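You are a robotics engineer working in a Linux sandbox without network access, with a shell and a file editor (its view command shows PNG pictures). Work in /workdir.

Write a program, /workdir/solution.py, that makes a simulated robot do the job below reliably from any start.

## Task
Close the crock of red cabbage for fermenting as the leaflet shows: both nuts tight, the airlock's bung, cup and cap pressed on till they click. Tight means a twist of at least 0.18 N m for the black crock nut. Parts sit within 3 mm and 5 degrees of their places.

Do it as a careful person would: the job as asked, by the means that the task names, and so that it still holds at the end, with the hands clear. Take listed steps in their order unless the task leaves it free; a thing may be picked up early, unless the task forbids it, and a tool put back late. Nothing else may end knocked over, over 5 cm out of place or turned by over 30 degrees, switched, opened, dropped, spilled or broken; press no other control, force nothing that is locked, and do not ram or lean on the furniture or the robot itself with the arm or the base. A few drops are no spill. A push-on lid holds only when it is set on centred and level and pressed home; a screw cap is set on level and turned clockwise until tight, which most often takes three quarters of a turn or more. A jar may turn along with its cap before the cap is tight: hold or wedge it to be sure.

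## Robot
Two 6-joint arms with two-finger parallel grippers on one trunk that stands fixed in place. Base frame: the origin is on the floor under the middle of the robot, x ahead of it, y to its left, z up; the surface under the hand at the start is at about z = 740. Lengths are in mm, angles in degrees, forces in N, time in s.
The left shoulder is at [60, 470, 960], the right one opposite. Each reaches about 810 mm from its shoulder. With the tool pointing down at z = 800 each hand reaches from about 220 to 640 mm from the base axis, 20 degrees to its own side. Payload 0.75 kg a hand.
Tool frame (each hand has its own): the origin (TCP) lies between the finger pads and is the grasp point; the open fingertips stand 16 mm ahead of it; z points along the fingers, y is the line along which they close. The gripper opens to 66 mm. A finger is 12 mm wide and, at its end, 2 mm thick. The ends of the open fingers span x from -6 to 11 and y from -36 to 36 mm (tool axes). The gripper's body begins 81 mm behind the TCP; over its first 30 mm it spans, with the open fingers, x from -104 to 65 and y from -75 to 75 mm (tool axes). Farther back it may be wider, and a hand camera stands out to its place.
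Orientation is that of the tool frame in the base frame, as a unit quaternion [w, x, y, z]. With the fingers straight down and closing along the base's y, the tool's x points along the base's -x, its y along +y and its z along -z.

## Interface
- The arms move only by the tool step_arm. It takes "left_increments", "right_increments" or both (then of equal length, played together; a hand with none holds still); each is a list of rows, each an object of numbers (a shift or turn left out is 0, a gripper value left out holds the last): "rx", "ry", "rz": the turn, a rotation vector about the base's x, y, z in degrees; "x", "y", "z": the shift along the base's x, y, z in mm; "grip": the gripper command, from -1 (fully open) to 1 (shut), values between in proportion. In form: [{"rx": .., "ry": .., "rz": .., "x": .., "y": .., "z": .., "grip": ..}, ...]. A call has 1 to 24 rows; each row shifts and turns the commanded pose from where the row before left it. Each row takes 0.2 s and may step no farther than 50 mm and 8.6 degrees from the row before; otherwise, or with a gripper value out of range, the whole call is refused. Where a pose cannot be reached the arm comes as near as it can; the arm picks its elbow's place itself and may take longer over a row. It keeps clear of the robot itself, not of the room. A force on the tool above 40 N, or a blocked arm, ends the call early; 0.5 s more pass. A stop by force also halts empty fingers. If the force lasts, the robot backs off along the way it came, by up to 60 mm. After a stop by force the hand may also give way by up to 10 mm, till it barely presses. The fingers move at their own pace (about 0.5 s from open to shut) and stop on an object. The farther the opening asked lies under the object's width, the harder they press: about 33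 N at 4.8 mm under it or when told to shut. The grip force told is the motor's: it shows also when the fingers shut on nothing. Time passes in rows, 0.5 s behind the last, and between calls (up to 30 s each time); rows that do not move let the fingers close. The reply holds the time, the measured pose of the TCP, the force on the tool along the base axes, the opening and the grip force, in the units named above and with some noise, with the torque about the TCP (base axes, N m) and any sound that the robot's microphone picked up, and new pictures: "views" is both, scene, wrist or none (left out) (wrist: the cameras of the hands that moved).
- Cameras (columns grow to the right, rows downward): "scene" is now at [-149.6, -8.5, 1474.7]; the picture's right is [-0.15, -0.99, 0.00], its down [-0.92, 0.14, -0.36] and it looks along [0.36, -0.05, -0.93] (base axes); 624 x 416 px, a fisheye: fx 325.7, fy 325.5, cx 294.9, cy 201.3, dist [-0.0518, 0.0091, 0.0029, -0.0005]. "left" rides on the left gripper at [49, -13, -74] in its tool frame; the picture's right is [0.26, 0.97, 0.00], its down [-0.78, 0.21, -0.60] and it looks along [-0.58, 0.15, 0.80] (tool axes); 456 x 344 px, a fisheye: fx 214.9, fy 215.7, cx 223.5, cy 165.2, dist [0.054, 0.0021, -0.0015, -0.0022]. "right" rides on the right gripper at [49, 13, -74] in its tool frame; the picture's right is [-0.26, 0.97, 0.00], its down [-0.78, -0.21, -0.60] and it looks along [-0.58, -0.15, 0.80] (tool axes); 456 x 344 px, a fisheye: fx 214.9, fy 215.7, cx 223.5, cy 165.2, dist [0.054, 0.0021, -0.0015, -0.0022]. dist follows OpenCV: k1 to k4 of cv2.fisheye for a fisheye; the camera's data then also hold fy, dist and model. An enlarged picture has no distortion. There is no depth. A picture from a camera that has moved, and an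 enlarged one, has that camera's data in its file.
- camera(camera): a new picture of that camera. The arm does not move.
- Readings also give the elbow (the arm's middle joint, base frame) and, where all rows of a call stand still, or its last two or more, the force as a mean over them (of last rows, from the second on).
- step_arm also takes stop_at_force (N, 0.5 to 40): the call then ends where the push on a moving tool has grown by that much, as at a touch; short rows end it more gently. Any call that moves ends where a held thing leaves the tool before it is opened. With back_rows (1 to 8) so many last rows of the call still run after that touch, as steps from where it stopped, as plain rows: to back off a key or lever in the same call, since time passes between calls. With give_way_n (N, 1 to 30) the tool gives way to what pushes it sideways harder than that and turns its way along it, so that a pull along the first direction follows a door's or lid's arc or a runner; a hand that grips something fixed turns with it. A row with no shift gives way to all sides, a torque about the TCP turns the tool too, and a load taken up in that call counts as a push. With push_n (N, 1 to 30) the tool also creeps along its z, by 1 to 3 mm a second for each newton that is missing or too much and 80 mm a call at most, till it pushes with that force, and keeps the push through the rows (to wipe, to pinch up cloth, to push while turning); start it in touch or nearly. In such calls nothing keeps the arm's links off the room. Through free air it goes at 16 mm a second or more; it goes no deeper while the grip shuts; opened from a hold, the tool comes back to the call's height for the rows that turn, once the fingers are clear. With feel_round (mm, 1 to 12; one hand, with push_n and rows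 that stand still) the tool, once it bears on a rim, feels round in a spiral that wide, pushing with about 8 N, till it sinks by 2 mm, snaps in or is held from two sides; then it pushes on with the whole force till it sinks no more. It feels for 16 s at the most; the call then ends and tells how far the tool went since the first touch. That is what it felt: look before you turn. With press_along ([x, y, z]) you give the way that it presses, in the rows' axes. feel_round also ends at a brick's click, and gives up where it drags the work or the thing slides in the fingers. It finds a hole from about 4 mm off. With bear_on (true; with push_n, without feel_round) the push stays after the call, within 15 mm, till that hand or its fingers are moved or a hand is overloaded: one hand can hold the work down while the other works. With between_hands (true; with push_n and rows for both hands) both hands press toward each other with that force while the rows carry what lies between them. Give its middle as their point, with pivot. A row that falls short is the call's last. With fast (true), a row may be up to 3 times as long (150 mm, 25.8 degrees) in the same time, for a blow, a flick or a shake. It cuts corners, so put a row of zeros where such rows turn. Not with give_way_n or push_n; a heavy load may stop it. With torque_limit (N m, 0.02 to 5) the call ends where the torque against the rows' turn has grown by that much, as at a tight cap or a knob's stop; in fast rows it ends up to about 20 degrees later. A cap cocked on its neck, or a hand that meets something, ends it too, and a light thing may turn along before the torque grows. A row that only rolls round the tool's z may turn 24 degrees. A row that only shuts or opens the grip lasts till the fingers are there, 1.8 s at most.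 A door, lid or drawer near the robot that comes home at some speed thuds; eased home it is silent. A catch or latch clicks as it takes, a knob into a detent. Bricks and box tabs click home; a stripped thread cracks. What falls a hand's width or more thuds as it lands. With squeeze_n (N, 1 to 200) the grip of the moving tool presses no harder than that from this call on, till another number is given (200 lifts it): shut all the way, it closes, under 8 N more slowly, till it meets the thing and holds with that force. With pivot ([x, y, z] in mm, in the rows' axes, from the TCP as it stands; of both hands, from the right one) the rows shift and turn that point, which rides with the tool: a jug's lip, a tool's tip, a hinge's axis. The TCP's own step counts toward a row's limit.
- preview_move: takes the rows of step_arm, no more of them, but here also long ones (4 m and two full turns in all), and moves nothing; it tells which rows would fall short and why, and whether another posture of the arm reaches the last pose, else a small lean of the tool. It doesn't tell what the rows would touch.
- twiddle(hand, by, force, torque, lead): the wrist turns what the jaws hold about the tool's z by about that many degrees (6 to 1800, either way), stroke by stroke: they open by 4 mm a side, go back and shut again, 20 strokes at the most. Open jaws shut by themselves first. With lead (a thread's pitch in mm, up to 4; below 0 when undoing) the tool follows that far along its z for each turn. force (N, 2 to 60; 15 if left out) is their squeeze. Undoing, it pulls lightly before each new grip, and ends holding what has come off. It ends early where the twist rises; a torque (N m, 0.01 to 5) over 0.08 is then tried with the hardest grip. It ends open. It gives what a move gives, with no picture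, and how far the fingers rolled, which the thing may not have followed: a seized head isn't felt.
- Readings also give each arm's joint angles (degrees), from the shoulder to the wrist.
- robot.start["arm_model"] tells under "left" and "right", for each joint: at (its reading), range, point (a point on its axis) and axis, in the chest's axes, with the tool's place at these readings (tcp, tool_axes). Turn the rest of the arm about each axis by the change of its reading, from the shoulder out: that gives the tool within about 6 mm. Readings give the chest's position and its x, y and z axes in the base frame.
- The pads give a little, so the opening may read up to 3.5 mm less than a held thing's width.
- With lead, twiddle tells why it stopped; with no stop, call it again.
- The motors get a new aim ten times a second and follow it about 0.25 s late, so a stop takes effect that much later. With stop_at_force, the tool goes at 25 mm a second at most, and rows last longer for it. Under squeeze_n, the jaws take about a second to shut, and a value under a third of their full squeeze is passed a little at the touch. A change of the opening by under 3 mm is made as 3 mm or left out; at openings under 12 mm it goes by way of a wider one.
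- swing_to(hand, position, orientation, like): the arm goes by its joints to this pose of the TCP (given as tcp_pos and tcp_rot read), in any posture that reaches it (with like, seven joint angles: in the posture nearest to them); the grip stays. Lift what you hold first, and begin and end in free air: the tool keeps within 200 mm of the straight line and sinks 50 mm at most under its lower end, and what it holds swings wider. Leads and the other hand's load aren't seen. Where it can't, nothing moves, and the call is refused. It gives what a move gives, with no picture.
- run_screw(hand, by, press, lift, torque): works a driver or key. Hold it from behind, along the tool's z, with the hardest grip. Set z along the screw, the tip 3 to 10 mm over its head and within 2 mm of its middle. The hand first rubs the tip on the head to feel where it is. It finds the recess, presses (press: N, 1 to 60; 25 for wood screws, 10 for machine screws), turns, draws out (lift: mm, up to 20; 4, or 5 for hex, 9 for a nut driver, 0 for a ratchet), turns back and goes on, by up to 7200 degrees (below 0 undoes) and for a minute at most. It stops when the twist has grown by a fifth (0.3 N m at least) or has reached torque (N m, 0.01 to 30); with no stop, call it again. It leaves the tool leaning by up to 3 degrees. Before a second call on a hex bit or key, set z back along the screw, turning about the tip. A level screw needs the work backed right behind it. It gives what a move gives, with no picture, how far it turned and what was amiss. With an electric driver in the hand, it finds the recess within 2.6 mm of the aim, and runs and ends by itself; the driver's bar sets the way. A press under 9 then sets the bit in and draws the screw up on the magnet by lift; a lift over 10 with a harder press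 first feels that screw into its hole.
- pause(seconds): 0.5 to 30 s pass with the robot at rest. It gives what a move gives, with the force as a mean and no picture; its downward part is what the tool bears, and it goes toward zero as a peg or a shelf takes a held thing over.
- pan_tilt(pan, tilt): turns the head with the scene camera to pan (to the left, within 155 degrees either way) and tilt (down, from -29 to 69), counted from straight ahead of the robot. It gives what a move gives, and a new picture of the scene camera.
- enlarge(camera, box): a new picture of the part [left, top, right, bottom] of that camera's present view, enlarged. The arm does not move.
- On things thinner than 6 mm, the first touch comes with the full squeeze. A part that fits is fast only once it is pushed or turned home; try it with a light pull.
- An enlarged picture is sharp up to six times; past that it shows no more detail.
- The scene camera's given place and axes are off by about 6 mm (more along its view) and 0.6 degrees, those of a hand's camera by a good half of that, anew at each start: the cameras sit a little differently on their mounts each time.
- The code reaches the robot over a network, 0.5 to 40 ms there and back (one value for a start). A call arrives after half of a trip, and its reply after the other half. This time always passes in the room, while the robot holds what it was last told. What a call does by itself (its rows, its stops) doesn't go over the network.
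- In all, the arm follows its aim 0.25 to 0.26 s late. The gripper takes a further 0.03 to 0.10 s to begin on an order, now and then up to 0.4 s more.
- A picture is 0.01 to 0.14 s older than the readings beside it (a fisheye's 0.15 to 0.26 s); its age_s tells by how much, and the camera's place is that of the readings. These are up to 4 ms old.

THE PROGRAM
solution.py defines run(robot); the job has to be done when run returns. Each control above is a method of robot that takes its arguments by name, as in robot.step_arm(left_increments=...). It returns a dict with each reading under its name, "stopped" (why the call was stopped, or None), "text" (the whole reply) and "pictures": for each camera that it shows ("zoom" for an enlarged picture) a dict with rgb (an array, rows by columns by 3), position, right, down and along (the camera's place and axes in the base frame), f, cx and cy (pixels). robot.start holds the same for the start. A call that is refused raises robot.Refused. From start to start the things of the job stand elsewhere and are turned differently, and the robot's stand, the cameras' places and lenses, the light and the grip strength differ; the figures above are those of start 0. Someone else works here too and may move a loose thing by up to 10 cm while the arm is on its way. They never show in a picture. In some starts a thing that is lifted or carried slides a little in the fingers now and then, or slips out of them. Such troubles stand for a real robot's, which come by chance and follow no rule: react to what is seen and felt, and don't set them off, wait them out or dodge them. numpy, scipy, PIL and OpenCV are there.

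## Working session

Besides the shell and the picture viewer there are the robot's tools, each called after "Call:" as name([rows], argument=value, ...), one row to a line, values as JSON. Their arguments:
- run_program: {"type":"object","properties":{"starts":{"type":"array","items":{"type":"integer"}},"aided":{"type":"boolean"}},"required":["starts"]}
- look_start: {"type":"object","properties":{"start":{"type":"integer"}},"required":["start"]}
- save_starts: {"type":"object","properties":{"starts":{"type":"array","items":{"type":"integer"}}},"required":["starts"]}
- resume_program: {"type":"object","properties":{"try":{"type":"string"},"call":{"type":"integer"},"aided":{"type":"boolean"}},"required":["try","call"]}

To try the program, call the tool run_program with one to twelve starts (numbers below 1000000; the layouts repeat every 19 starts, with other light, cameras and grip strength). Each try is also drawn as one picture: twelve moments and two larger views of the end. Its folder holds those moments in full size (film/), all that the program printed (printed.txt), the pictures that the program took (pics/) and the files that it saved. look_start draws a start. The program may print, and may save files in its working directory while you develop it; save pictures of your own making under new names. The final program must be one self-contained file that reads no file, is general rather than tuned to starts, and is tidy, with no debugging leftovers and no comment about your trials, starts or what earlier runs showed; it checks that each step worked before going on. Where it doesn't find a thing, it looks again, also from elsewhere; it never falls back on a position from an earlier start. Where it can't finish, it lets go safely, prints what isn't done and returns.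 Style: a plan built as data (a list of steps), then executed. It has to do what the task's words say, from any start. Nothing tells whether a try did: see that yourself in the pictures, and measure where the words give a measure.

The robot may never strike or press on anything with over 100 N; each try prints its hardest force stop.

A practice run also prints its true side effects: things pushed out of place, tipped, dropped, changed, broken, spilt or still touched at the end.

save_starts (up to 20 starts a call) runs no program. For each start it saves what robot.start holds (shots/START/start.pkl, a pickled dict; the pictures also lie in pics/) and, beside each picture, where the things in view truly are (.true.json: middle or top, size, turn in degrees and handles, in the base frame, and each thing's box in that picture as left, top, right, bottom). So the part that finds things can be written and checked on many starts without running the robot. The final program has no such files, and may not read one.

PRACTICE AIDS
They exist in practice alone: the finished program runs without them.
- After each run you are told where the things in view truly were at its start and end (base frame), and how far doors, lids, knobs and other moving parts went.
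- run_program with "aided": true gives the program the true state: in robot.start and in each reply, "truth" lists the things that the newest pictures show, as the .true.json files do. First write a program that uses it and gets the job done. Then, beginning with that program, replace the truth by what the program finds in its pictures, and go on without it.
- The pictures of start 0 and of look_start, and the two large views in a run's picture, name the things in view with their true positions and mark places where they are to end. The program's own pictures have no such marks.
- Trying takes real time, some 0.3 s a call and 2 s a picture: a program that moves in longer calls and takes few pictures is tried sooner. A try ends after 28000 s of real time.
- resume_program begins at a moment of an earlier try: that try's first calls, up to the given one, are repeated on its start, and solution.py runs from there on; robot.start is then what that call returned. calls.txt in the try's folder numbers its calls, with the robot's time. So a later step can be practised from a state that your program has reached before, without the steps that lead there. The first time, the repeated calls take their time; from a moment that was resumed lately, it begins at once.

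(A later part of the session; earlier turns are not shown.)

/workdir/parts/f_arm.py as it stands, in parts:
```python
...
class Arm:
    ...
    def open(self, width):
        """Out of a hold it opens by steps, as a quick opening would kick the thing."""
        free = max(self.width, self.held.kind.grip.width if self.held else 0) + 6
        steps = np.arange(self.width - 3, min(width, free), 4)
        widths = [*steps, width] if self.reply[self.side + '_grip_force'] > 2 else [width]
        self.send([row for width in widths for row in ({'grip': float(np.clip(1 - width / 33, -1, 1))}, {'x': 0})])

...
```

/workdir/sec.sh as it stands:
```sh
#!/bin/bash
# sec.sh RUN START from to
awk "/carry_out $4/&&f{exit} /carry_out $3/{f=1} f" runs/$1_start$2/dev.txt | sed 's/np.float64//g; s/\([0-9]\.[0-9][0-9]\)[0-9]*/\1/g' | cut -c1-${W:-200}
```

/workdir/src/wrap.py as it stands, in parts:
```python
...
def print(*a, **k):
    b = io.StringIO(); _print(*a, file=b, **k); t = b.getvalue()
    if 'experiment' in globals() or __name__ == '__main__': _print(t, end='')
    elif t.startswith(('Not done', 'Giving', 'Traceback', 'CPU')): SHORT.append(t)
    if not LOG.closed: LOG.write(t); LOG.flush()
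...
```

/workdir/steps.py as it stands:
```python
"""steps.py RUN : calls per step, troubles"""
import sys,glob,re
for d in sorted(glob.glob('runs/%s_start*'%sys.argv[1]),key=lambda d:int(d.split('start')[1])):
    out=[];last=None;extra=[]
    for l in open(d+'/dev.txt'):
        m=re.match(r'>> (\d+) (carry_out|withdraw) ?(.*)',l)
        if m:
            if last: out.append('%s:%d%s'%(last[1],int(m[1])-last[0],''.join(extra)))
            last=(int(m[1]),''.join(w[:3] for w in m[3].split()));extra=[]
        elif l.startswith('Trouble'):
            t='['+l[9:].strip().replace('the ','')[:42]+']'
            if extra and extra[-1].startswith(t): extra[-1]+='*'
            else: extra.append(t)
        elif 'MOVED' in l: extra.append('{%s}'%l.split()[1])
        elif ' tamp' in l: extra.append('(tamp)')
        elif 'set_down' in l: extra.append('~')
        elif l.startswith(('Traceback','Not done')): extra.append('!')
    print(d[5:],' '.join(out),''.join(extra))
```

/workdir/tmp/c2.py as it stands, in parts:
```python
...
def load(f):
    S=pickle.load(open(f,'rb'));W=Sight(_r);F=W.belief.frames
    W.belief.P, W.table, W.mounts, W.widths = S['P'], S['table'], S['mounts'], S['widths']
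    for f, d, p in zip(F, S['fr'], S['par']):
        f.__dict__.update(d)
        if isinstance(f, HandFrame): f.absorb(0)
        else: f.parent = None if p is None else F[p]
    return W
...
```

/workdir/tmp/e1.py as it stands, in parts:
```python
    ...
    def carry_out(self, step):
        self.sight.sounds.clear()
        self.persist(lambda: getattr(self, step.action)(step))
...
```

Call:
run_program(starts=[1047,1048,1049,1050,1051,1052,1053,1054,1055,1056,1057,1058], aided=true)

```text
start 1047: the program ran to its end; ended at 2161 s after 1718 calls; force stops 0; side effects: none; picture: runs/052_start1047/film.png
truly, at the start (base frame, mm): red cabbage crock middle [581.0, 195.0, 806.0], turned -94.0 degrees; cabbage press middle [419.0, 440.0, 761.0], turned -87.0 degrees; crock weight middle [396.0, 302.0, 752.0], turned 23.0 degrees; crock gasket middle [607.0, 418.0, 744.0], turned -95.0 degrees; crock lid middle [613.0, -81.0, 754.0], turned 2.0 degrees; airlock float middle [363.0, -59.0, 759.0], turned 89.0 degrees; black crock nut middle [434.0, 134.0, 749.0], turned 21.0 degrees; black crock nut middle [362.0, 173.0, 749.0], turned 169.0 degrees; airlock bung middle [565.0, 43.0, 752.0], turned 179.0 degrees; airlock cup middle [431.0, -35.0, 760.0], turned 4.0 degrees; airlock cap middle [384.0, -130.0, 750.0], turned -118.0 degrees; airlock holder middle [410.0, 25.0, 750.0], turned -90.0 degrees
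truly, at the end (base frame, mm): red cabbage crock middle [574.0, 195.0, 806.0], turned -98.0 degrees; cabbage press middle [574.0, 197.0, 816.0], turned -52.0 degrees; crock weight middle [574.0, 198.0, 812.0], turned 80.0 degrees; crock gasket middle [574.0, 196.0, 844.0], turned -77.0 degrees; crock lid middle [574.0, 196.0, 863.0], turned 82.0 degrees; airlock float middle [572.0, 198.0, 920.0], turned 121.0 degrees; black crock nut middle [588.0, 289.0, 868.0], turned -91.0 degrees; black crock nut middle [561.0, 101.0, 868.0], turned -134.0 degrees; airlock bung middle [574.0, 196.0, 877.0], turned 150.0 degrees; airlock cup middle [573.0, 196.0, 904.0], turned 88.0 degrees; airlock cap middle [573.0, 196.0, 936.0], turned -70.0 degrees
truly, parts that move: light switch rocker turns from -7 (shut) to 7 (open) degrees: 7 at the start, 7 to 7 on the way, 7 at the end
CPU 213 s

start 1048: the program ran to its end; ended at 1811 s after 1435 calls; force stops 0; side effects: none; picture: runs/052_start1048/film.png
truly, at the start (base frame, mm): red cabbage crock middle [475.0, 70.0, 806.0], turned -90.0 degrees; cabbage press middle [298.0, 315.0, 761.0], turned -91.0 degrees; crock weight middle [321.0, 197.0, 752.0], turned -70.0 degrees; crock gasket middle [502.0, 302.0, 744.0], turned 51.0 degrees; crock lid middle [513.0, -156.0, 754.0], turned 2.0 degrees; airlock float middle [362.0, -68.0, 759.0], turned 119.0 degrees; black crock nut middle [286.0, 86.0, 749.0], turned -68.0 degrees; black crock nut middle [357.0, 27.0, 749.0], turned -15.0 degrees; airlock bung middle [345.0, 100.0, 752.0], turned -121.0 degrees; airlock cup middle [282.0, -150.0, 760.0], turned 141.0 degrees; airlock cap middle [316.0, -211.0, 750.0], turned -20.0 degrees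; airlock holder middle [297.0, -58.0, 750.0], turned -82.0 degrees; fermenting crock leaflet middle [677.0, 80.0, 943.0], turned -90.0 degrees
truly, at the end (base frame, mm): red cabbage crock middle [475.0, 66.0, 806.0], turned -93.0 degrees; cabbage press middle [474.0, 65.0, 816.0], turned -39.0 degrees; crock weight middle [474.0, 65.0, 812.0], turned -7.0 degrees; crock gasket middle [473.0, 65.0, 844.0], turned -30.0 degrees; crock lid middle [475.0, 66.0, 863.0], turned 87.0 degrees; airlock float middle [473.0, 64.0, 921.0], turned 131.0 degrees; black crock nut middle [470.0, -29.0, 868.0], turned -115.0 degrees; black crock nut middle [479.0, 160.0, 868.0], turned -167.0 degrees; airlock bung middle [475.0, 65.0, 878.0], turned -108.0 degrees; airlock cup middle [474.0, 64.0, 905.0], turned 5.0 degrees; airlock cap middle [474.0, 63.0, 936.0], turned -112.0 degrees
truly, parts that move: light switch rocker turns from -7 (shut) to 7 (open) degrees: 7 at the start, 7 to 7 on the way, 7 at the end
CPU 151 s

start 1049: the program ran to its end; ended at 2272 s after 1811 calls; force stops 0; side effects: none; picture: runs/052_start1049/film.png
truly, at the start (base frame, mm): red cabbage crock middle [564.0, 79.0, 806.0], turned -92.0 degrees; cabbage press middle [417.0, 330.0, 761.0], turned -94.0 degrees; crock weight middle [410.0, 223.0, 752.0], turned -84.0 degrees; crock gasket middle [573.0, 295.0, 744.0], turned -88.0 degrees; crock lid middle [593.0, -152.0, 754.0], turned -3.0 degrees; airlock float middle [357.0, -134.0, 759.0], turned 122.0 degrees; black crock nut middle [405.0, 4.0, 749.0], turned 174.0 degrees; black crock nut middle [431.0, 94.0, 749.0], turned -82.0 degrees; airlock bung middle [442.0, -217.0, 752.0], turned 79.0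 degrees; airlock cup middle [415.0, -88.0, 776.0], turned -80.0 degrees; airlock cap middle [375.0, -214.0, 750.0], turned 30.0 degrees; airlock holder middle [415.0, -88.0, 750.0], turned -80.0 degrees
truly, at the end (base frame, mm): red cabbage crock middle [563.0, 71.0, 806.0], turned -93.0 degrees; cabbage press middle [564.0, 70.0, 816.0], turned -46.0 degrees; crock weight middle [563.0, 71.0, 812.0], turned -37.0 degrees; crock gasket middle [562.0, 71.0, 844.0], turned -52.0 degrees; crock lid middle [564.0, 72.0, 863.0], turned -94.0 degrees; airlock float middle [563.0, 73.0, 920.0], turned 142.0 degrees; black crock nut middle [558.0, -24.0, 868.0], turned 141.0 degrees; black crock nut middle [569.0, 166.0, 868.0], turned 169.0 degrees; airlock bung middle [563.0, 72.0, 877.0], turned -177.0 degrees; airlock cup middle [563.0, 72.0, 904.0], turned -88.0 degrees; airlock cap middle [562.0, 73.0, 936.0], turned 122.0 degrees
truly, parts that move: light switch rocker turns from -7 (shut) to 7 (open) degrees: 7 at the start, 7 to 7 on the way, 7 at the end
CPU 226 s

start 1050: the program ran to its end; ended at 2036 s after 1602 calls; force stops 1, the hardest at 40 N; side effects: none; picture: runs/052_start1050/film.png
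truly, at the start (base frame, mm): red cabbage crock middle [532.0, -47.0, 806.0], turned -88.0 degrees; cabbage press middle [392.0, 229.0, 761.0], turned 176.0 degrees; crock weight middle [369.0, 104.0, 752.0], turned -6.0 degrees; crock gasket middle [558.0, 202.0, 744.0], turned -90.0 degrees; crock lid middle [555.0, -276.0, 754.0], turned -3.0 degrees; airlock float middle [411.0, -259.0, 759.0], turned 10.0 degrees; black crock nut middle [383.0, -27.0, 749.0], turned -167.0 degrees; black crock nut middle [445.0, 127.0, 749.0], turned -118.0 degrees; airlock bung middle [322.0, 0.0, 752.0], turned 175.0 degrees; airlock cup middle [329.0, -192.0, 764.0], turned -120.0 degrees; airlock cap middle [345.0, -329.0, 750.0], turned -44.0 degrees; airlock holder middle [371.0, -180.0, 750.0], turned -74.0 degrees; fermenting crock leaflet middle [729.0, -30.0, 943.0], turned -90.0 degrees
truly, at the end (base frame, mm): red cabbage crock middle [538.0, -55.0, 806.0], turned -79.0 degrees; cabbage press middle [538.0, -55.0, 816.0], turned 107.0 degrees; crock weight middle [538.0, -54.0, 812.0], turned 10.0 degrees; crock gasket middle [538.0, -56.0, 844.0], turned -58.0 degrees; crock lid middle [538.0, -54.0, 863.0], turned 100.0 degrees; airlock float middle [538.0, -53.0, 920.0], turned -39.0 degrees; black crock nut middle [555.0, -148.0, 868.0], turned -161.0 degrees; black crock nut middle [521.0, 38.0, 868.0], turned 119.0 degrees; airlock bung middle [538.0, -54.0, 877.0], turned -157.0 degrees; airlock cup middle [538.0, -54.0, 904.0], turned 163.0 degrees; airlock cap middle [538.0, -54.0, 936.0], turned 154.0 degrees
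truly, parts that move: light switch rocker turns from -7 (shut) to 7 (open) degrees: 7 at the start, 7 to 7 on the way, 7 at the end
CPU 146 s

start 1051: the program ran to its end; ended at 1901 s after 1570 calls; force stops 0; side effects: none; picture: runs/052_start1051/film.png
truly, at the start (base frame, mm): red cabbage crock middle [473.0, 79.0, 806.0], turned -92.0 degrees; cabbage press middle [342.0, 331.0, 761.0], turned -88.0 degrees; crock weight middle [329.0, 195.0, 752.0], turned -45.0 degrees; crock gasket middle [519.0, 290.0, 744.0], turned -95.0 degrees; crock lid middle [497.0, -151.0, 754.0], turned -7.0 degrees; airlock float middle [349.0, -213.0, 759.0], turned -175.0 degrees; black crock nut middle [340.0, 115.0, 749.0], turned -4.0 degrees; black crock nut middle [265.0, -9.0, 749.0], turned 102.0 degrees; airlock bung middle [330.0, 30.0, 752.0], turned -169.0 degrees; airlock cup middle [315.0, -145.0, 776.0], turned -67.0 degrees; airlock cap middle [282.0, -221.0, 750.0], turned 83.0 degrees; airlock holder middle [315.0, -145.0, 750.0], turned -67.0 degrees; fermenting crock leaflet middle [678.0, 77.0, 943.0], turned -89.0 degrees
truly, at the end (base frame, mm): red cabbage crock middle [477.0, 48.0, 806.0], turned -103.0 degrees; cabbage press middle [477.0, 50.0, 816.0], turned 175.0 degrees; crock weight middle [477.0, 49.0, 812.0], turned -92.0 degrees; crock gasket middle [476.0, 47.0, 844.0], turned -96.0 degrees; crock lid middle [477.0, 48.0, 863.0], turned -103.0 degrees; airlock float middle [476.0, 46.0, 920.0], turned 113.0 degrees; black crock nut middle [499.0, 140.0, 868.0], turned -152.0 degrees; black crock nut middle [455.0, -45.0, 868.0], turned -10.0 degrees; airlock bung middle [477.0, 48.0, 877.0], turned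 -171.0 degrees; airlock cup middle [476.0, 48.0, 904.0], turned -40.0 degrees; airlock cap middle [476.0, 47.0, 936.0], turned -10.0 degrees
truly, parts that move: light switch rocker turns from -7 (shut) to 7 (open) degrees: 7 at the start, 7 to 7 on the way, 7 at the end
CPU 161 s

start 1052: the program ran to its end; ended at 1960 s after 1449 calls; force stops 0; side effects: none; picture: runs/052_start1052/film.png
truly, at the start (base frame, mm): red cabbage crock middle [525.0, 20.0, 806.0], turned -90.0 degrees; cabbage press middle [376.0, 275.0, 761.0], turned -85.0 degrees; crock weight middle [380.0, 94.0, 752.0], turned -82.0 degrees; crock gasket middle [546.0, 261.0, 744.0], turned 90.0 degrees; crock lid middle [542.0, -215.0, 754.0], turned 1.0 degrees; airlock float middle [408.0, -61.0, 759.0], turned 178.0 degrees; black crock nut middle [293.0, 174.0, 749.0], turned -82.0 degrees; black crock nut middle [403.0, 159.0, 749.0], turned 155.0 degrees; airlock bung middle [374.0, 12.0, 752.0], turned 138.0 degrees; airlock cup middle [383.0, -134.0, 776.0], turned -90.0 degrees; airlock cap middle [343.0, -241.0, 750.0], turned -128.0 degrees; airlock holder middle [383.0, -134.0, 750.0], turned -90.0 degrees; fermenting crock leaflet middle [746.0, 16.0, 943.0], turned -92.0 degrees
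truly, at the end (base frame, mm): red cabbage crock middle [526.0, 17.0, 806.0], turned -86.0 degrees; cabbage press middle [526.0, 17.0, 816.0], turned -156.0 degrees; crock weight middle [526.0, 18.0, 812.0], turned -97.0 degrees; crock gasket middle [526.0, 17.0, 844.0], turned 25.0 degrees; crock lid middle [526.0, 18.0, 863.0], turned 94.0 degrees; airlock float middle [527.0, 18.0, 920.0], turned 167.0 degrees; black crock nut middle [519.0, 112.0, 868.0], turned 132.0 degrees; black crock nut middle [533.0, -78.0, 868.0], turned 69.0 degrees; airlock bung middle [526.0, 18.0, 877.0], turned 88.0 degrees; airlock cup middle [526.0, 18.0, 904.0], turned -66.0 degrees; airlock cap middle [526.0, 18.0, 936.0], turned 146.0 degrees
truly, parts that move: light switch rocker turns from -7 (shut) to 7 (open) degrees: 7 at the start, 7 to 7 on the way, 7 at the end
CPU 163 s

start 1053: the program ran to its end; ended at 1892 s after 1467 calls; force stops 0; side effects: none; picture: runs/052_start1053/film.png
truly, at the start (base frame, mm): red cabbage crock middle [516.0, 118.0, 806.0], turned -85.0 degrees; cabbage press middle [398.0, 383.0, 761.0], turned -98.0 degrees; crock weight middle [353.0, 237.0, 752.0], turned -16.0 degrees; crock gasket middle [558.0, 352.0, 744.0], turned -90.0 degrees; crock lid middle [550.0, -108.0, 754.0], turned -1.0 degrees; airlock float middle [307.0, 42.0, 759.0], turned 76.0 degrees; black crock nut middle [362.0, 55.0, 749.0], turned 83.0 degrees; black crock nut middle [359.0, 122.0, 749.0], turned 60.0 degrees; airlock bung middle [385.0, -117.0, 752.0], turned 16.0 degrees; airlock cup middle [315.0, -18.0, 764.0], turned -175.0 degrees; airlock cap middle [344.0, -193.0, 750.0], turned 78.0 degrees; airlock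 holder middle [360.0, -21.0, 750.0], turned -73.0 degrees; fermenting crock leaflet middle [732.0, 127.0, 943.0], turned -90.0 degrees
truly, at the end (base frame, mm): red cabbage crock middle [496.0, 118.0, 806.0], turned -99.0 degrees; cabbage press middle [495.0, 118.0, 816.0], turned -66.0 degrees; crock weight middle [496.0, 119.0, 812.0], turned 40.0 degrees; crock gasket middle [496.0, 119.0, 844.0], turned -75.0 degrees; crock lid middle [496.0, 119.0, 863.0], turned -100.0 degrees; airlock float middle [497.0, 117.0, 920.0], turned 112.0 degrees; black crock nut middle [481.0, 24.0, 868.0], turned 35.0 degrees; black crock nut middle [511.0, 212.0, 868.0], turned -81.0 degrees; airlock bung middle [496.0, 119.0, 877.0], turned 1.0 degrees; airlock cup middle [496.0, 119.0, 904.0], turned -138.0 degrees; airlock cap middle [496.0, 118.0, 936.0], turned 104.0 degrees
truly, parts that move: light switch rocker turns from -7 (shut) to 7 (open) degrees: 7 at the start, 7 to 7 on the way, 7 at the end
CPU 202 s

start 1054: the program ran to its end; ended at 1574 s after 1254 calls; force stops 0; side effects: none; picture: runs/052_start1054/film.png
truly, at the start (base frame, mm): red cabbage crock middle [469.0, 183.0, 806.0], turned 82.0 degrees; cabbage press middle [326.0, 436.0, 761.0], turned 176.0 degrees; crock weight middle [301.0, 319.0, 752.0], turned 2.0 degrees; crock gasket middle [494.0, 413.0, 744.0], turned -93.0 degrees; crock lid middle [490.0, -68.0, 754.0], turned -5.0 degrees; airlock float middle [280.0, -91.0, 759.0], turned -55.0 degrees; black crock nut middle [276.0, 117.0, 749.0], turned -105.0 degrees; black crock nut middle [303.0, -38.0, 749.0], turned -93.0 degrees; airlock bung middle [337.0, 128.0, 752.0], turned -60.0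 degrees; airlock cup middle [298.0, 217.0, 760.0], turned 120.0 degrees; airlock cap middle [318.0, -148.0, 750.0], turned 97.0 degrees; airlock holder middle [310.0, 25.0, 750.0], turned -90.0 degrees; fermenting crock leaflet middle [687.0, 177.0, 943.0], turned -92.0 degrees
truly, at the end (base frame, mm): red cabbage crock middle [467.0, 183.0, 806.0], turned 80.0 degrees; cabbage press middle [468.0, 183.0, 816.0], turned 138.0 degrees; crock weight middle [468.0, 184.0, 812.0], turned -16.0 degrees; crock gasket middle [467.0, 184.0, 844.0], turned -124.0 degrees; crock lid middle [467.0, 183.0, 863.0], turned 80.0 degrees; airlock float middle [468.0, 182.0, 920.0], turned -13.0 degrees; black crock nut middle [483.0, 277.0, 868.0], turned 157.0 degrees; black crock nut middle [451.0, 89.0, 868.0], turned -153.0 degrees; airlock bung middle [467.0, 183.0, 877.0], turned -86.0 degrees; airlock cup middle [467.0, 183.0, 904.0], turned -150.0 degrees; airlock cap middle [466.0, 183.0, 936.0], turned 118.0 degrees
truly, parts that move: light switch rocker turns from -7 (shut) to 7 (open) degrees: 7 at the start, 7 to 7 on the way, 7 at the end
CPU 133 s

start 1055: the program ran to its end; ended at 2017 s after 1566 calls; force stops 0; side effects: none; picture: runs/052_start1055/film.png
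truly, at the start (base frame, mm): red cabbage crock middle [525.0, 70.0, 806.0], turned -90.0 degrees; cabbage press middle [401.0, 327.0, 761.0], turned -90.0 degrees; crock weight middle [390.0, 135.0, 752.0], turned 18.0 degrees; crock gasket middle [558.0, 302.0, 744.0], turned -90.0 degrees; crock lid middle [539.0, -171.0, 754.0], turned -3.0 degrees; airlock float middle [339.0, 56.0, 759.0], turned -28.0 degrees; black crock nut middle [397.0, 218.0, 749.0], turned 72.0 degrees; black crock nut middle [324.0, 230.0, 749.0], turned 89.0 degrees; airlock bung middle [358.0, -10.0, 752.0], turned 147.0 degrees; airlock cup middle [301.0, -119.0, 761.0], turned -138.0 degrees; airlock cap middle [359.0, -227.0, 750.0], turned -139.0 degrees; airlock holder middle [349.0, -117.0, 750.0], turned -102.0 degrees; fermenting crock leaflet middle [730.0, 71.0, 943.0], turned -92.0 degrees
truly, at the end (base frame, mm): red cabbage crock middle [528.0, 65.0, 806.0], turned -88.0 degrees; cabbage press middle [527.0, 66.0, 816.0], turned -167.0 degrees; crock weight middle [526.0, 66.0, 812.0], turned -16.0 degrees; crock gasket middle [526.0, 65.0, 844.0], turned -28.0 degrees; crock lid middle [527.0, 65.0, 863.0], turned 92.0 degrees; airlock float middle [528.0, 64.0, 920.0], turned -61.0 degrees; black crock nut middle [525.0, 160.0, 868.0], turned 36.0 degrees; black crock nut middle [531.0, -30.0, 868.0], turned 4.0 degrees; airlock bung middle [527.0, 65.0, 877.0], turned 122.0 degrees; airlock cup middle [527.0, 65.0, 904.0], turned 161.0 degrees; airlock cap middle [527.0, 65.0, 936.0], turned -139.0 degrees
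truly, parts that move: light switch rocker turns from -7 (shut) to 7 (open) degrees: 7 at the start, 7 to 7 on the way, 7 at the end
CPU 177 s

start 1056: the program ran to its end; ended at 2012 s after 1610 calls; force stops 0; side effects: none; picture: runs/052_start1056/film.png
truly, at the start (base frame, mm): red cabbage crock middle [529.0, -25.0, 806.0], turned -95.0 degrees; cabbage press middle [369.0, 197.0, 761.0], turned 56.0 degrees; crock weight middle [375.0, 72.0, 752.0], turned -92.0 degrees; crock gasket middle [561.0, 204.0, 744.0], turned -92.0 degrees; crock lid middle [542.0, -273.0, 754.0], turned -5.0 degrees; airlock float middle [312.0, -174.0, 759.0], turned -60.0 degrees; black crock nut middle [383.0, -210.0, 749.0], turned -94.0 degrees; black crock nut middle [336.0, 3.0, 749.0], turned 122.0 degrees; airlock bung middle [369.0, -65.0, 752.0], turned 177.0 degrees; airlock cup middle [373.0, -147.0, 776.0], turned -76.0 degrees; airlock cap middle [378.0, -310.0, 750.0], turned 12.0 degrees; airlock holder middle [373.0, -147.0, 750.0], turned -76.0 degrees; fermenting crock leaflet middle [729.0, -30.0, 943.0], turned -90.0 degrees
truly, at the end (base frame, mm): red cabbage crock middle [530.0, -27.0, 806.0], turned -96.0 degrees; cabbage press middle [531.0, -27.0, 816.0], turned 121.0 degrees; crock weight middle [530.0, -26.0, 812.0], turned -88.0 degrees; crock gasket middle [530.0, -28.0, 844.0], turned -159.0 degrees; crock lid middle [531.0, -27.0, 863.0], turned 84.0 degrees; airlock float middle [529.0, -26.0, 920.0], turned 16.0 degrees; black crock nut middle [539.0, 67.0, 868.0], turned 100.0 degrees; black crock nut middle [521.0, -122.0, 868.0], turned 51.0 degrees; airlock bung middle [530.0, -27.0, 877.0],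 turned -149.0 degrees; airlock cup middle [530.0, -27.0, 904.0], turned -150.0 degrees; airlock cap middle [530.0, -27.0, 936.0], turned -121.0 degrees
truly, parts that move: light switch rocker turns from -7 (shut) to 7 (open) degrees: 7 at the start, 7 to 7 on the way, 7 at the end
CPU 154 s

start 1057: the program ran to its end; ended at 2212 s after 1690 calls; force stops 0; side effects: none; picture: runs/052_start1057/film.png
truly, at the start (base frame, mm): red cabbage crock middle [575.0, -30.0, 806.0], turned -90.0 degrees; cabbage press middle [429.0, 231.0, 761.0], turned -47.0 degrees; crock weight middle [406.0, 80.0, 752.0], turned -99.0 degrees; crock gasket middle [608.0, 202.0, 744.0], turned -90.0 degrees; crock lid middle [598.0, -247.0, 754.0], turned -9.0 degrees; airlock float middle [428.0, -75.0, 759.0], turned 51.0 degrees; black crock nut middle [497.0, 106.0, 749.0], turned -3.0 degrees; black crock nut middle [429.0, 5.0, 749.0], turned 139.0 degrees; airlock bung middle [372.0, -98.0, 752.0], turned -177.0 degrees; airlock cup middle [404.0, -162.0, 776.0], turned -85.0 degrees; airlock cap middle [431.0, -320.0, 750.0], turned 27.0 degrees; airlock holder middle [404.0, -162.0, 750.0], turned -85.0 degrees; fermenting crock leaflet middle [766.0, -35.0, 943.0], turned -90.0 degrees
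truly, at the end (base frame, mm): red cabbage crock middle [574.0, -34.0, 806.0], turned -94.0 degrees; cabbage press middle [573.0, -33.0, 816.0], turned -111.0 degrees; crock weight middle [574.0, -33.0, 812.0], turned -71.0 degrees; crock gasket middle [573.0, -32.0, 844.0], turned -72.0 degrees; crock lid middle [574.0, -32.0, 863.0], turned -94.0 degrees; airlock float middle [575.0, -33.0, 920.0], turned 22.0 degrees; black crock nut middle [580.0, 61.0, 868.0], turned 158.0 degrees; black crock nut middle [568.0, -128.0, 868.0], turned 127.0 degrees; airlock bung middle [574.0, -33.0, 877.0], turned -116.0 degrees; airlock cup middle [573.0, -33.0, 904.0], turned -15.0 degrees; airlock cap middle [573.0, -33.0, 936.0], turned 139.0 degrees
truly, parts that move: light switch rocker turns from -7 (shut) to 7 (open) degrees: 7 at the start, 7 to 7 on the way, 7 at the end
CPU 249 s

start 1058: the program ran to its end; ended at 1773 s after 1425 calls; force stops 0; side effects: none; picture: runs/052_start1058/film.png
truly, at the start (base frame, mm): red cabbage crock middle [473.0, 141.0, 806.0], turned -93.0 degrees; cabbage press middle [343.0, 383.0, 761.0], turned -90.0 degrees; crock weight middle [335.0, 254.0, 752.0], turned -83.0 degrees; crock gasket middle [504.0, 355.0, 744.0], turned 94.0 degrees; crock lid middle [502.0, -133.0, 754.0], turned 0.0 degrees; airlock float middle [276.0, -72.0, 759.0], turned 37.0 degrees; black crock nut middle [338.0, 163.0, 749.0], turned -70.0 degrees; black crock nut middle [269.0, 257.0, 749.0], turned 63.0 degrees; airlock bung middle [348.0, 110.0, 752.0], turned -93.0 degrees; airlock cup middle [324.0, 11.0, 776.0], turned -91.0 degrees; airlock cap middle [316.0, -153.0, 750.0], turned -6.0 degrees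; airlock holder middle [324.0, 11.0, 750.0], turned -91.0 degrees; fermenting crock leaflet middle [685.0, 124.0, 943.0], turned -92.0 degrees
truly, at the end (base frame, mm): red cabbage crock middle [473.0, 142.0, 806.0], turned -93.0 degrees; cabbage press middle [471.0, 143.0, 816.0], turned -98.0 degrees; crock weight middle [470.0, 144.0, 812.0], turned -34.0 degrees; crock gasket middle [472.0, 143.0, 844.0], turned 68.0 degrees; crock lid middle [474.0, 143.0, 863.0], turned 87.0 degrees; airlock float middle [473.0, 142.0, 920.0], turned 59.0 degrees; black crock nut middle [468.0, 47.0, 868.0], turned 168.0 degrees; black crock nut middle [478.0, 237.0, 868.0], turned -55.0 degrees; airlock bung middle [474.0, 143.0, 877.0], turned -114.0 degrees; airlock cup middle [473.0, 143.0, 904.0], turned -74.0 degrees; airlock cap middle [472.0, 143.0, 936.0], turned 16.0 degrees
truly, parts that move: light switch rocker turns from -7 (shut) to 7 (open) degrees: 7 at the start, 7 to 7 on the way, 7 at the end
CPU 174 s
```

```bash
cd /workdir; python3 steps.py 052; cat tmp/fin.py; cat tmp/tilt.py
```

```text
052_start1047 pre:73 wei:89 gas:52 lid:192{bung}~{bung}{bung}{bung}{bung}{bung}{bung}{bung}{bung}{bung}~ lefnut:167 rignut:409 lefnut:132 rignut:97 lefnut:27 bun:85 cup:135~ flo:76 cap:107 cro:5 
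052_start1048 pre:79 wei:84 gas:53 lid:80 lefnut:148 rignut:277 lefnut:146 rignut:95 lefnut:25 bun:78 cup:118 flo:71 cap:105 cro:5 
052_start1049 pre:75 wei:92 gas:60 lid:124~ lefnut:191 rignut:371 lefnut:183 rignut:145 lefnut:23 bun:145~ cup:105[cup is not where it was] flo:71 cap:148~ cro:5 
052_start1050 pre:97 wei:82 gas:57 lid:68 lefnut:217 rignut:243 lefnut:196 rignut:74 lefnut:26 bun:95(tamp) cup:92 flo:65 cap:213[right arm was stopped: stopped in row 1 (r] cro:6 
052_start1051 pre:98 wei:86 gas:55 lid:220{crock}{press}{weight}{gasket}[crock is not where it was][with this hold on lid, its place is out of]~ lefnut:172 rignut:298 lefnut:113 rignut:80 lefnut:25 bun:80 cup:88 flo:83 cap:92 cro:5 
052_start1052 pre:80 wei:105[weight is not where it was] gas:62 lid:79 lefnut:182 rignut:275 lefnut:172 rignut:85 lefnut:25 bun:74 cup:75 flo:73 cap:85 cro:5 
052_start1053 pre:68 wei:67 gas:53 lid:110~ lefnut:155 rignut:340 lefnut:124 rignut:107 lefnut:25 bun:78 cup:77 flo:74 cap:112~ cro:5 
052_start1054 pre:71 wei:82 gas:59 lid:71 lefnut:152 rignut:226 lefnut:117 rignut:59 lefnut:29 bun:78 cup:76 flo:72 cap:87 cro:4 
052_start1055 pre:79 wei:83 gas:64 lid:77 lefnut:174[left nut is not where it was] rignut:376 lefnut:110 rignut:129 lefnut:27 bun:87 cup:91 flo:67 cap:124~ cro:5 
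052_start1056 pre:91 wei:78 gas:58 lid:74 lefnut:297 rignut:254 lefnut:209 rignut:78 lefnut:30 bun:114(tamp) cup:86 flo:74 cap:88 cro:5 
052_start1057 pre:166{weight}~{weight}{weight}{weight}{weight}{weight}~ wei:86 gas:58 lid:77 lefnut:194 rignut:269 lefnut:288 rignut:117 lefnut:25 bun:81{float} cup:92 flo:73 cap:87 cro:5 
052_start1058 pre:79 wei:77 gas:81[left arm was stopped: stopped in row 10 (l] lid:112 lefnut:144 rignut:305 lefnut:115 rignut:67 lefnut:31 bun:78 cup:78 flo:75 cap:107 cro:5 
import pickle,glob,sys
for d in sorted(glob.glob('runs/%s_start*'%sys.argv[1]),key=lambda d:int(d.split('start')[1])):
    L=pickle.load(open(d+'/log.pkl','rb'));T={}
    for l in L:
        for t in l[3].get('truth') or []: T[t['name'].split()[-1]]=t
    print(d[5:],' '.join('%s t%.1f'%(k,T[k]['tilt']) for k in('lid','bung','cup','float','cap')))
print(T['float'])
import pickle,glob,sys,re
for d in sorted(glob.glob('/workdir/runs/%s_*'%sys.argv[1])):
    L=pickle.load(open(d+'/log.pkl','rb'))
    marks={int(m.group(1)):m.group(2)+':'+m.group(3).strip()[-3:] for m in re.finditer(r'>> (\d+) (carry_out|tamp)(.*)',open(d+'/dev.txt').read())}
    out=[];last=None;on=False
    for n,name,k,r in L:
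        if n in marks and (marks[n].endswith('ung') or on): on=True;out.append('|'+marks[n].replace('carry_out:',''))
        if not on: continue
        if 'snap' in str(r.get('heard','')): out.append('SNAP%d'%n)
        if name=='step_arm' and 'grip' in str(k): out.append('g')
        for t in r.get('truth') or []:
            if t['name'].endswith('bung') and t['centre'][2]>870 and t['centre'][2]<884 and t['tilt']!=last:
                last=t['tilt'];out.append('%d@%d'%(last,n))
    print(d[14:],' '.join(out))
```

```bash
cd /workdir && python3 tmp/fin.py 052 | head -12; W=200 ./sec.sh 052 1051 lid left | head -60; echo; W=260 ./sec.sh 052 1058 gasket lid | head -40
```

```text
052_start1047 lid t0.0 bung t1.0 cup t1.0 float t1.0 cap t1.0
052_start1048 lid t0.0 bung t2.0 cup t2.0 float t2.0 cap t2.0
052_start1049 lid t0.0 bung t1.0 cup t1.0 float t1.0 cap t1.0
052_start1050 lid t0.0 bung t0.0 cup t0.0 float t0.0 cap t0.0
052_start1051 lid t0.0 bung t2.0 cup t2.0 float t2.0 cap t2.0
052_start1052 lid t0.0 bung t1.0 cup t1.0 float t1.0 cap t1.0
052_start1053 lid t0.0 bung t1.0 cup t1.0 float t1.0 cap t1.0
052_start1054 lid t0.0 bung t1.0 cup t1.0 float t1.0 cap t1.0
052_start1055 lid t0.0 bung t0.0 cup t0.0 float t0.0 cap t0.0
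052_start1056 lid t0.0 bung t1.0 cup t1.0 float t1.0 cap t1.0
052_start1057 lid t0.0 bung t1.0 cup t1.0 float t1.0 cap t1.0
052_start1058 lid t0.0 bung t1.0 cup t1.0 float t1.0 cap t1.0
>> 310 carry_out lid
>> 310 survey 
   v0314 scene lea:0.84(6.7,0.1) CRO:0.75(2.0,0.1) lid:0.81(1.2,0.0) cap:0.83(1.3,0.0) bun:0.67(2.1,0.0) lef:0.88(0.6,0.1) rig:0.88(0.7,0.0) flo:0.67(1.8,0.1) cup:0.86(0.6,0.0) hol:0.00
   v0315 scene hol:0.83(3.6,0.0)
   v0316 scene CRO:0.63(1.2,0.1) cro:0.62(1.3,0.0) pre:0.92(0.8,0.0) wei:0.57(8.4,0.1) gas:0.54(1.2,0.5)
   vs truth: crock [1, 9, 0] t0/0; press [1, 8, 0] t0/0; weight [2, 9, 0] t0/0; gasket [2, 9, 0] t0/0; lid [4, 8, 0] t0/0; float [6, 5, 0] t0/0; nut [0, 6, 0] t0/0; nut [1, 5, 0] t0/0; bung [1, 6, 0] 
>> 316 pick right lid
   v0322 right lid:0.90(3.0,1.1)
   v0325 right lid:0.92(0.3,0.3)
   v0331 right lid:0.92(0.2,0.1)
gripped lid 45.2 32.9
   v0334 right lid:0.88(2.0,0.4)
   vs truth: lid [2, 6, 0] t1/0 @[498.0, -150.0, 794.0] [779.0, 808.0]
>> 340 check right lid
offset [ 0.27  2.   59.44  1.9  -2.54  4.29]
   v0341 scene lid:0.49(1.2,0.2) CRO:0.50(0.2,0.1)
   v0342 right lid:0.57(6.5,5.7)
   v0343 right CRO:0.00
   vs truth: crock [0, 8, 0] t0/0 @[473.0, 79.0, 806.0] [740.0, 873.0]; lid [-1, 7, 1] t3/3 @[474.0, 81.0, 921.0] [901.0, 942.0]
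>> 345 check right lid
offset [ 0.72  2.28 37.46 -0.05  0.24 -0.15]
   v0346 scene lid:0.32 CRO:0.49(0.7,0.1)
   v0347 right lid:0.63(0.3,0.0)
   v0348 right CRO:0.00
   vs truth: crock [0, 8, 0] t0/0 @[473.0, 79.0, 806.0] [740.0, 873.0]; lid [-1, 7, 1] t0/0 @[475.0, 82.0, 899.0] [884.0, 914.0]
>> 354 check right lid
offset [-0.03  1.57 29.32 -0.34  0.19  0.09]
   v0355 scene lid:0.26 CRO:0.47(1.1,0.1)
   v0356 right lid:0.66(0.2,0.0)
   v0357 right CRO:0.00
   vs truth: crock [0, 8, 0] t0/0 @[473.0, 79.0, 806.0] [740.0, 873.0]; lid [-1, 7, 1] t0/1 @[474.0, 81.0, 891.0] [876.0, 906.0]
>> 378 check right lid
offset [ 4.68  4.51 14.12  7.28 -5.59  0.8 ]
   v0379 scene lid:0.71(2.1,0.3) CRO:0.48(1.2,0.1)
   v0380 right lid:0.61(3.5,8.9)
   v0381 right CRO:0.00
   vs truth: crock [0, 7, 0] t0/0 @[473.0, 79.0, 806.0] [740.0, 873.0]; lid [-2, 7, 0] t9/9 @[478.0, 82.0, 877.0] [842.0, 912.0]
  next aim [0. 0.]
>> 383 check right lid
offset [-18.36 -28.69  61.13  -0.12   0.43  -0.1 ]
   v0384 scene lid:0.41 CRO:0.48(0.3,0.0)
   v0385 right lid:0.60(0.1,0.1)
   v0386 right CRO:0.00
   vs truth: crock [0, 7, 0] t0/0 @[473.0, 79.0, 806.0] [740.0, 873.0]; lid [-1, 7, 0] t1/1 @[456.0, 51.0, 924.0] [909.0, 939.0]
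>> 388 check right lid
offset [-1.95 -3.26 47.49  0.58 -0.18  0.1 ]
   v0389 scene lid:0.20 CRO:0.46(1.4,0.0)
   v0390 right lid:0.62(0.1,0.0)
   v0391 right CRO:0.00
   vs truth: crock [0, 7, 0] t0/0 @[473.0, 79.0, 806.0] [740.0, 873.0]; lid [-2, 5, -1] t1/1 @[473.0, 78.0, 911.0] [896.0, 926.0]
>> 396 check right lid
offset [-0.14  0.43 18.13  0.03 -0.18  0.31]
   v0397 scene lid:0.13 CRO:0.49(0.1,0.1)
   v0398 right lid:0.66(0.1,0.1)
   v0399 right CRO:0.00
   vs truth: crock [0, 7, 0] t0/0 @[473.0, 79.0, 806.0] [740.0, 873.0]; lid [-3, 6, 0] t0/13 @[476.0, 81.0, 881.0] [847.0, 916.0]
>> 416 check right lid
offset [  6.13   3.09  18.09   3.8  -12.29  11.06]
   v0417 scene lid:0.83(1.2,0.3) CRO:0.42(0.2,0.1)
   v0418 right lid:0.65(4.7,15.7)

>> 223 carry_out gasket
>> 223 survey 
   v0227 scene lea:0.88(7.9,0.1) CRO:0.78(2.9,0.5) lid:0.79(2.0,0.0) gas:0.71(1.8,0.0) cap:0.84(1.6,0.0) bun:0.52(2.5,0.0) lef:0.88(0.8,0.0) rig:0.88(1.0,0.1) flo:0.72(0.2,0.1) cup:0.71(0.2,0.1) hol:0.75(0.2,0.0)
   v0228 scene CRO:0.74(1.2,0.1) cro:0.72(1.0,0.0) pre:0.90(1.1,0.1) wei:0.51(3.6,0.2)
   vs truth: crock [0, 1, 0] t0/0; press [1, 0, 0] t0/0; weight [1, 1, 0] t0/0; gasket [0, 2, 0] t0/0; lid [0, 0, 0] t0/0; float [0, 0, 0] t0/0; nut [-1, 1, 0] t0/0; nut [-1, 1, 0] t0/0; bung [-1, 1, 0] t0/0; cup [0, 0, 1] t1/0; cap [0, -1, 1] t0/0
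>> 228 pick left gasket
   v0233 left gas:0.74(0.8,0.1)
   v0236 left gas:0.77(0.2,0.2)
   v0242 left gas:0.69(0.7,0.1)
gripped gasket 9.7 30.4
   v0246 left gas:0.66(1.5,0.3)
   vs truth: gasket [1, 1, 1] t1/1 @[502.0, 357.0, 788.0] [782.0, 793.0]
   [248 step_arm] stopped in row 10 (left hand): the held thing left the tool; the commanded pose is now the measured one
Trouble: the left arm was stopped: stopped in row 10 (left hand): the held thing left the tool; the commanded pose is now the measured one
>> 248 recover 
>> 251 survey 
   spot scene gasket #0 0.56 merit 1.08 q 0.91 sup 156 [490. 434. 743.] 0
   v0254 scene lea:0.88(7.6,0.1) CRO:0.79(1.9,0.0) lid:0.79(2.0,0.0) cap:0.81(1.6,0.0) bun:0.50(2.6,0.0) lef:0.88(0.7,0.0) rig:0.88(1.1,0.0) flo:0.72(0.2,0.1) cup:0.72(0.2,0.1) hol:0.75(0.2,0.0)
   v0256 scene CRO:0.74(1.2,0.0) cro:0.73(1.0,0.0) pre:0.90(0.9,0.0) wei:0.51(2.1,0.2)
   vs truth: crock [0, 1, 0] t0/0; press [1, 0, 0] t0/0; weight [1, 1, 0] t0/0; gasket [-1, 2, 0] t0/0; lid [0, -1, 0] t0/0; float [0, 0, 0] t0/0; nut [-1, 1, 0] t0/0; nut [-1, 1, 0] t0/0; bung [-1, 1, 0] t0/0; cup [0, 0, 1] t1/0; cap [0, -1, 1] t0/0
>> 256 pick left gasket
   v0260 left gas:0.73(1.0,0.4)
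   v0263 left gas:0.75(0.1,0.2)
   v0270 left gas:0.73(1.1,0.1)
gripped gasket 9.5 29.6
   v0276 left gas:0.73(2.1,0.4)
   vs truth: gasket [1, 2, 1] t1/0 @[488.0, 431.0, 788.0] [783.0, 793.0]
>> 279 check left gasket
offset [-0.52 -0.34 45.86 -0.18 -0.1   0.09]
   v0280 scene gas:0.88(1.2,0.5) CRO:0.71(1.2,0.0)
   v0281 left gas:0.69(0.2,0.2)
   v0282 left CRO:0.76(0.5,0.1)
   vs truth: crock [0, 1, 0] t0/0 @[473.0, 141.0, 806.0] [740.0, 873.0]; gasket [1, 1, 0] t0/0 @[472.0, 141.0, 890.0] [884.0, 895.0]
>> 283 check left gasket
offset [-0.63 -0.49 23.08  0.13  0.42  0.16]
   v0284 scene gas:0.87(0.4,0.2) CRO:0.66(1.3,0.1)
   v0285 left gas:0.67(0.2,0.2)
   v0286 left CRO:0.66(0.7,0.2)
   vs truth: crock [0, 1, 0] t0/0 @[473.0, 141.0, 806.0] [740.0, 873.0]; gasket [1, 1, 0] t1/0 @[472.0, 141.0, 867.0] [862.0, 872.0]
>> 289 check left gasket
```

```bash
cd /workdir && cat > tmp/cr.py <<'EOF'
import pickle,glob,sys,re
d=glob.glob('/workdir/runs/%s'%sys.argv[1])[0]
L=pickle.load(open(d+'/log.pkl','rb'))
marks={int(m.group(1)):m.group(2).strip() for m in re.finditer(r'>> (\d+) carry_out(.*)',open(d+'/dev.txt').read())}
out=[];last=None
for n,name,k,r in L:
    if n in marks: out.append('|'+marks[n])
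    for t in r.get('truth') or []:
        if t['name'].endswith('cabbage crock'):
            v=(t['centre'][0],t['centre'][1],t['yaw'])
            if last is None or max(abs(a-b) for a,b in zip(v,last))>1.5: last=v;out.append('%d:(%d,%d,%d)'%(n,*v))
print(' '.join(out))
EOF
python3 tmp/cr.py 052_start1053; python3 tmp/cr.py 052_start1051; python3 tmp/cr.py 052_start1050
```

```text
1:(516,118,-85) |press |weight |gasket |lid |left nut |right nut 660:(514,118,-86) 676:(511,118,-88) 709:(509,117,-90) 765:(507,117,-92) 780:(505,117,-93) 821:(503,117,-95) 850:(501,117,-96) |left nut |right nut 1014:(499,118,-97) 1083:(497,117,-99) |left nut |bung |cup |float |cap |crock
1:(473,79,-92) |press |weight |gasket |lid 421:(471,46,-107) |left nut |right nut 839:(473,47,-107) 940:(474,46,-105) |left nut 1054:(476,47,-105) |right nut 1179:(477,47,-103) |left nut |bung |cup |float |cap |crock
1:(532,-47,-88) |press |weight |gasket |lid |left nut |right nut 693:(534,-48,-87) 714:(534,-50,-86) 756:(535,-51,-84) 797:(536,-53,-83) |left nut |right nut 1060:(538,-54,-80) |left nut |bung |cup |float |cap |crock
```

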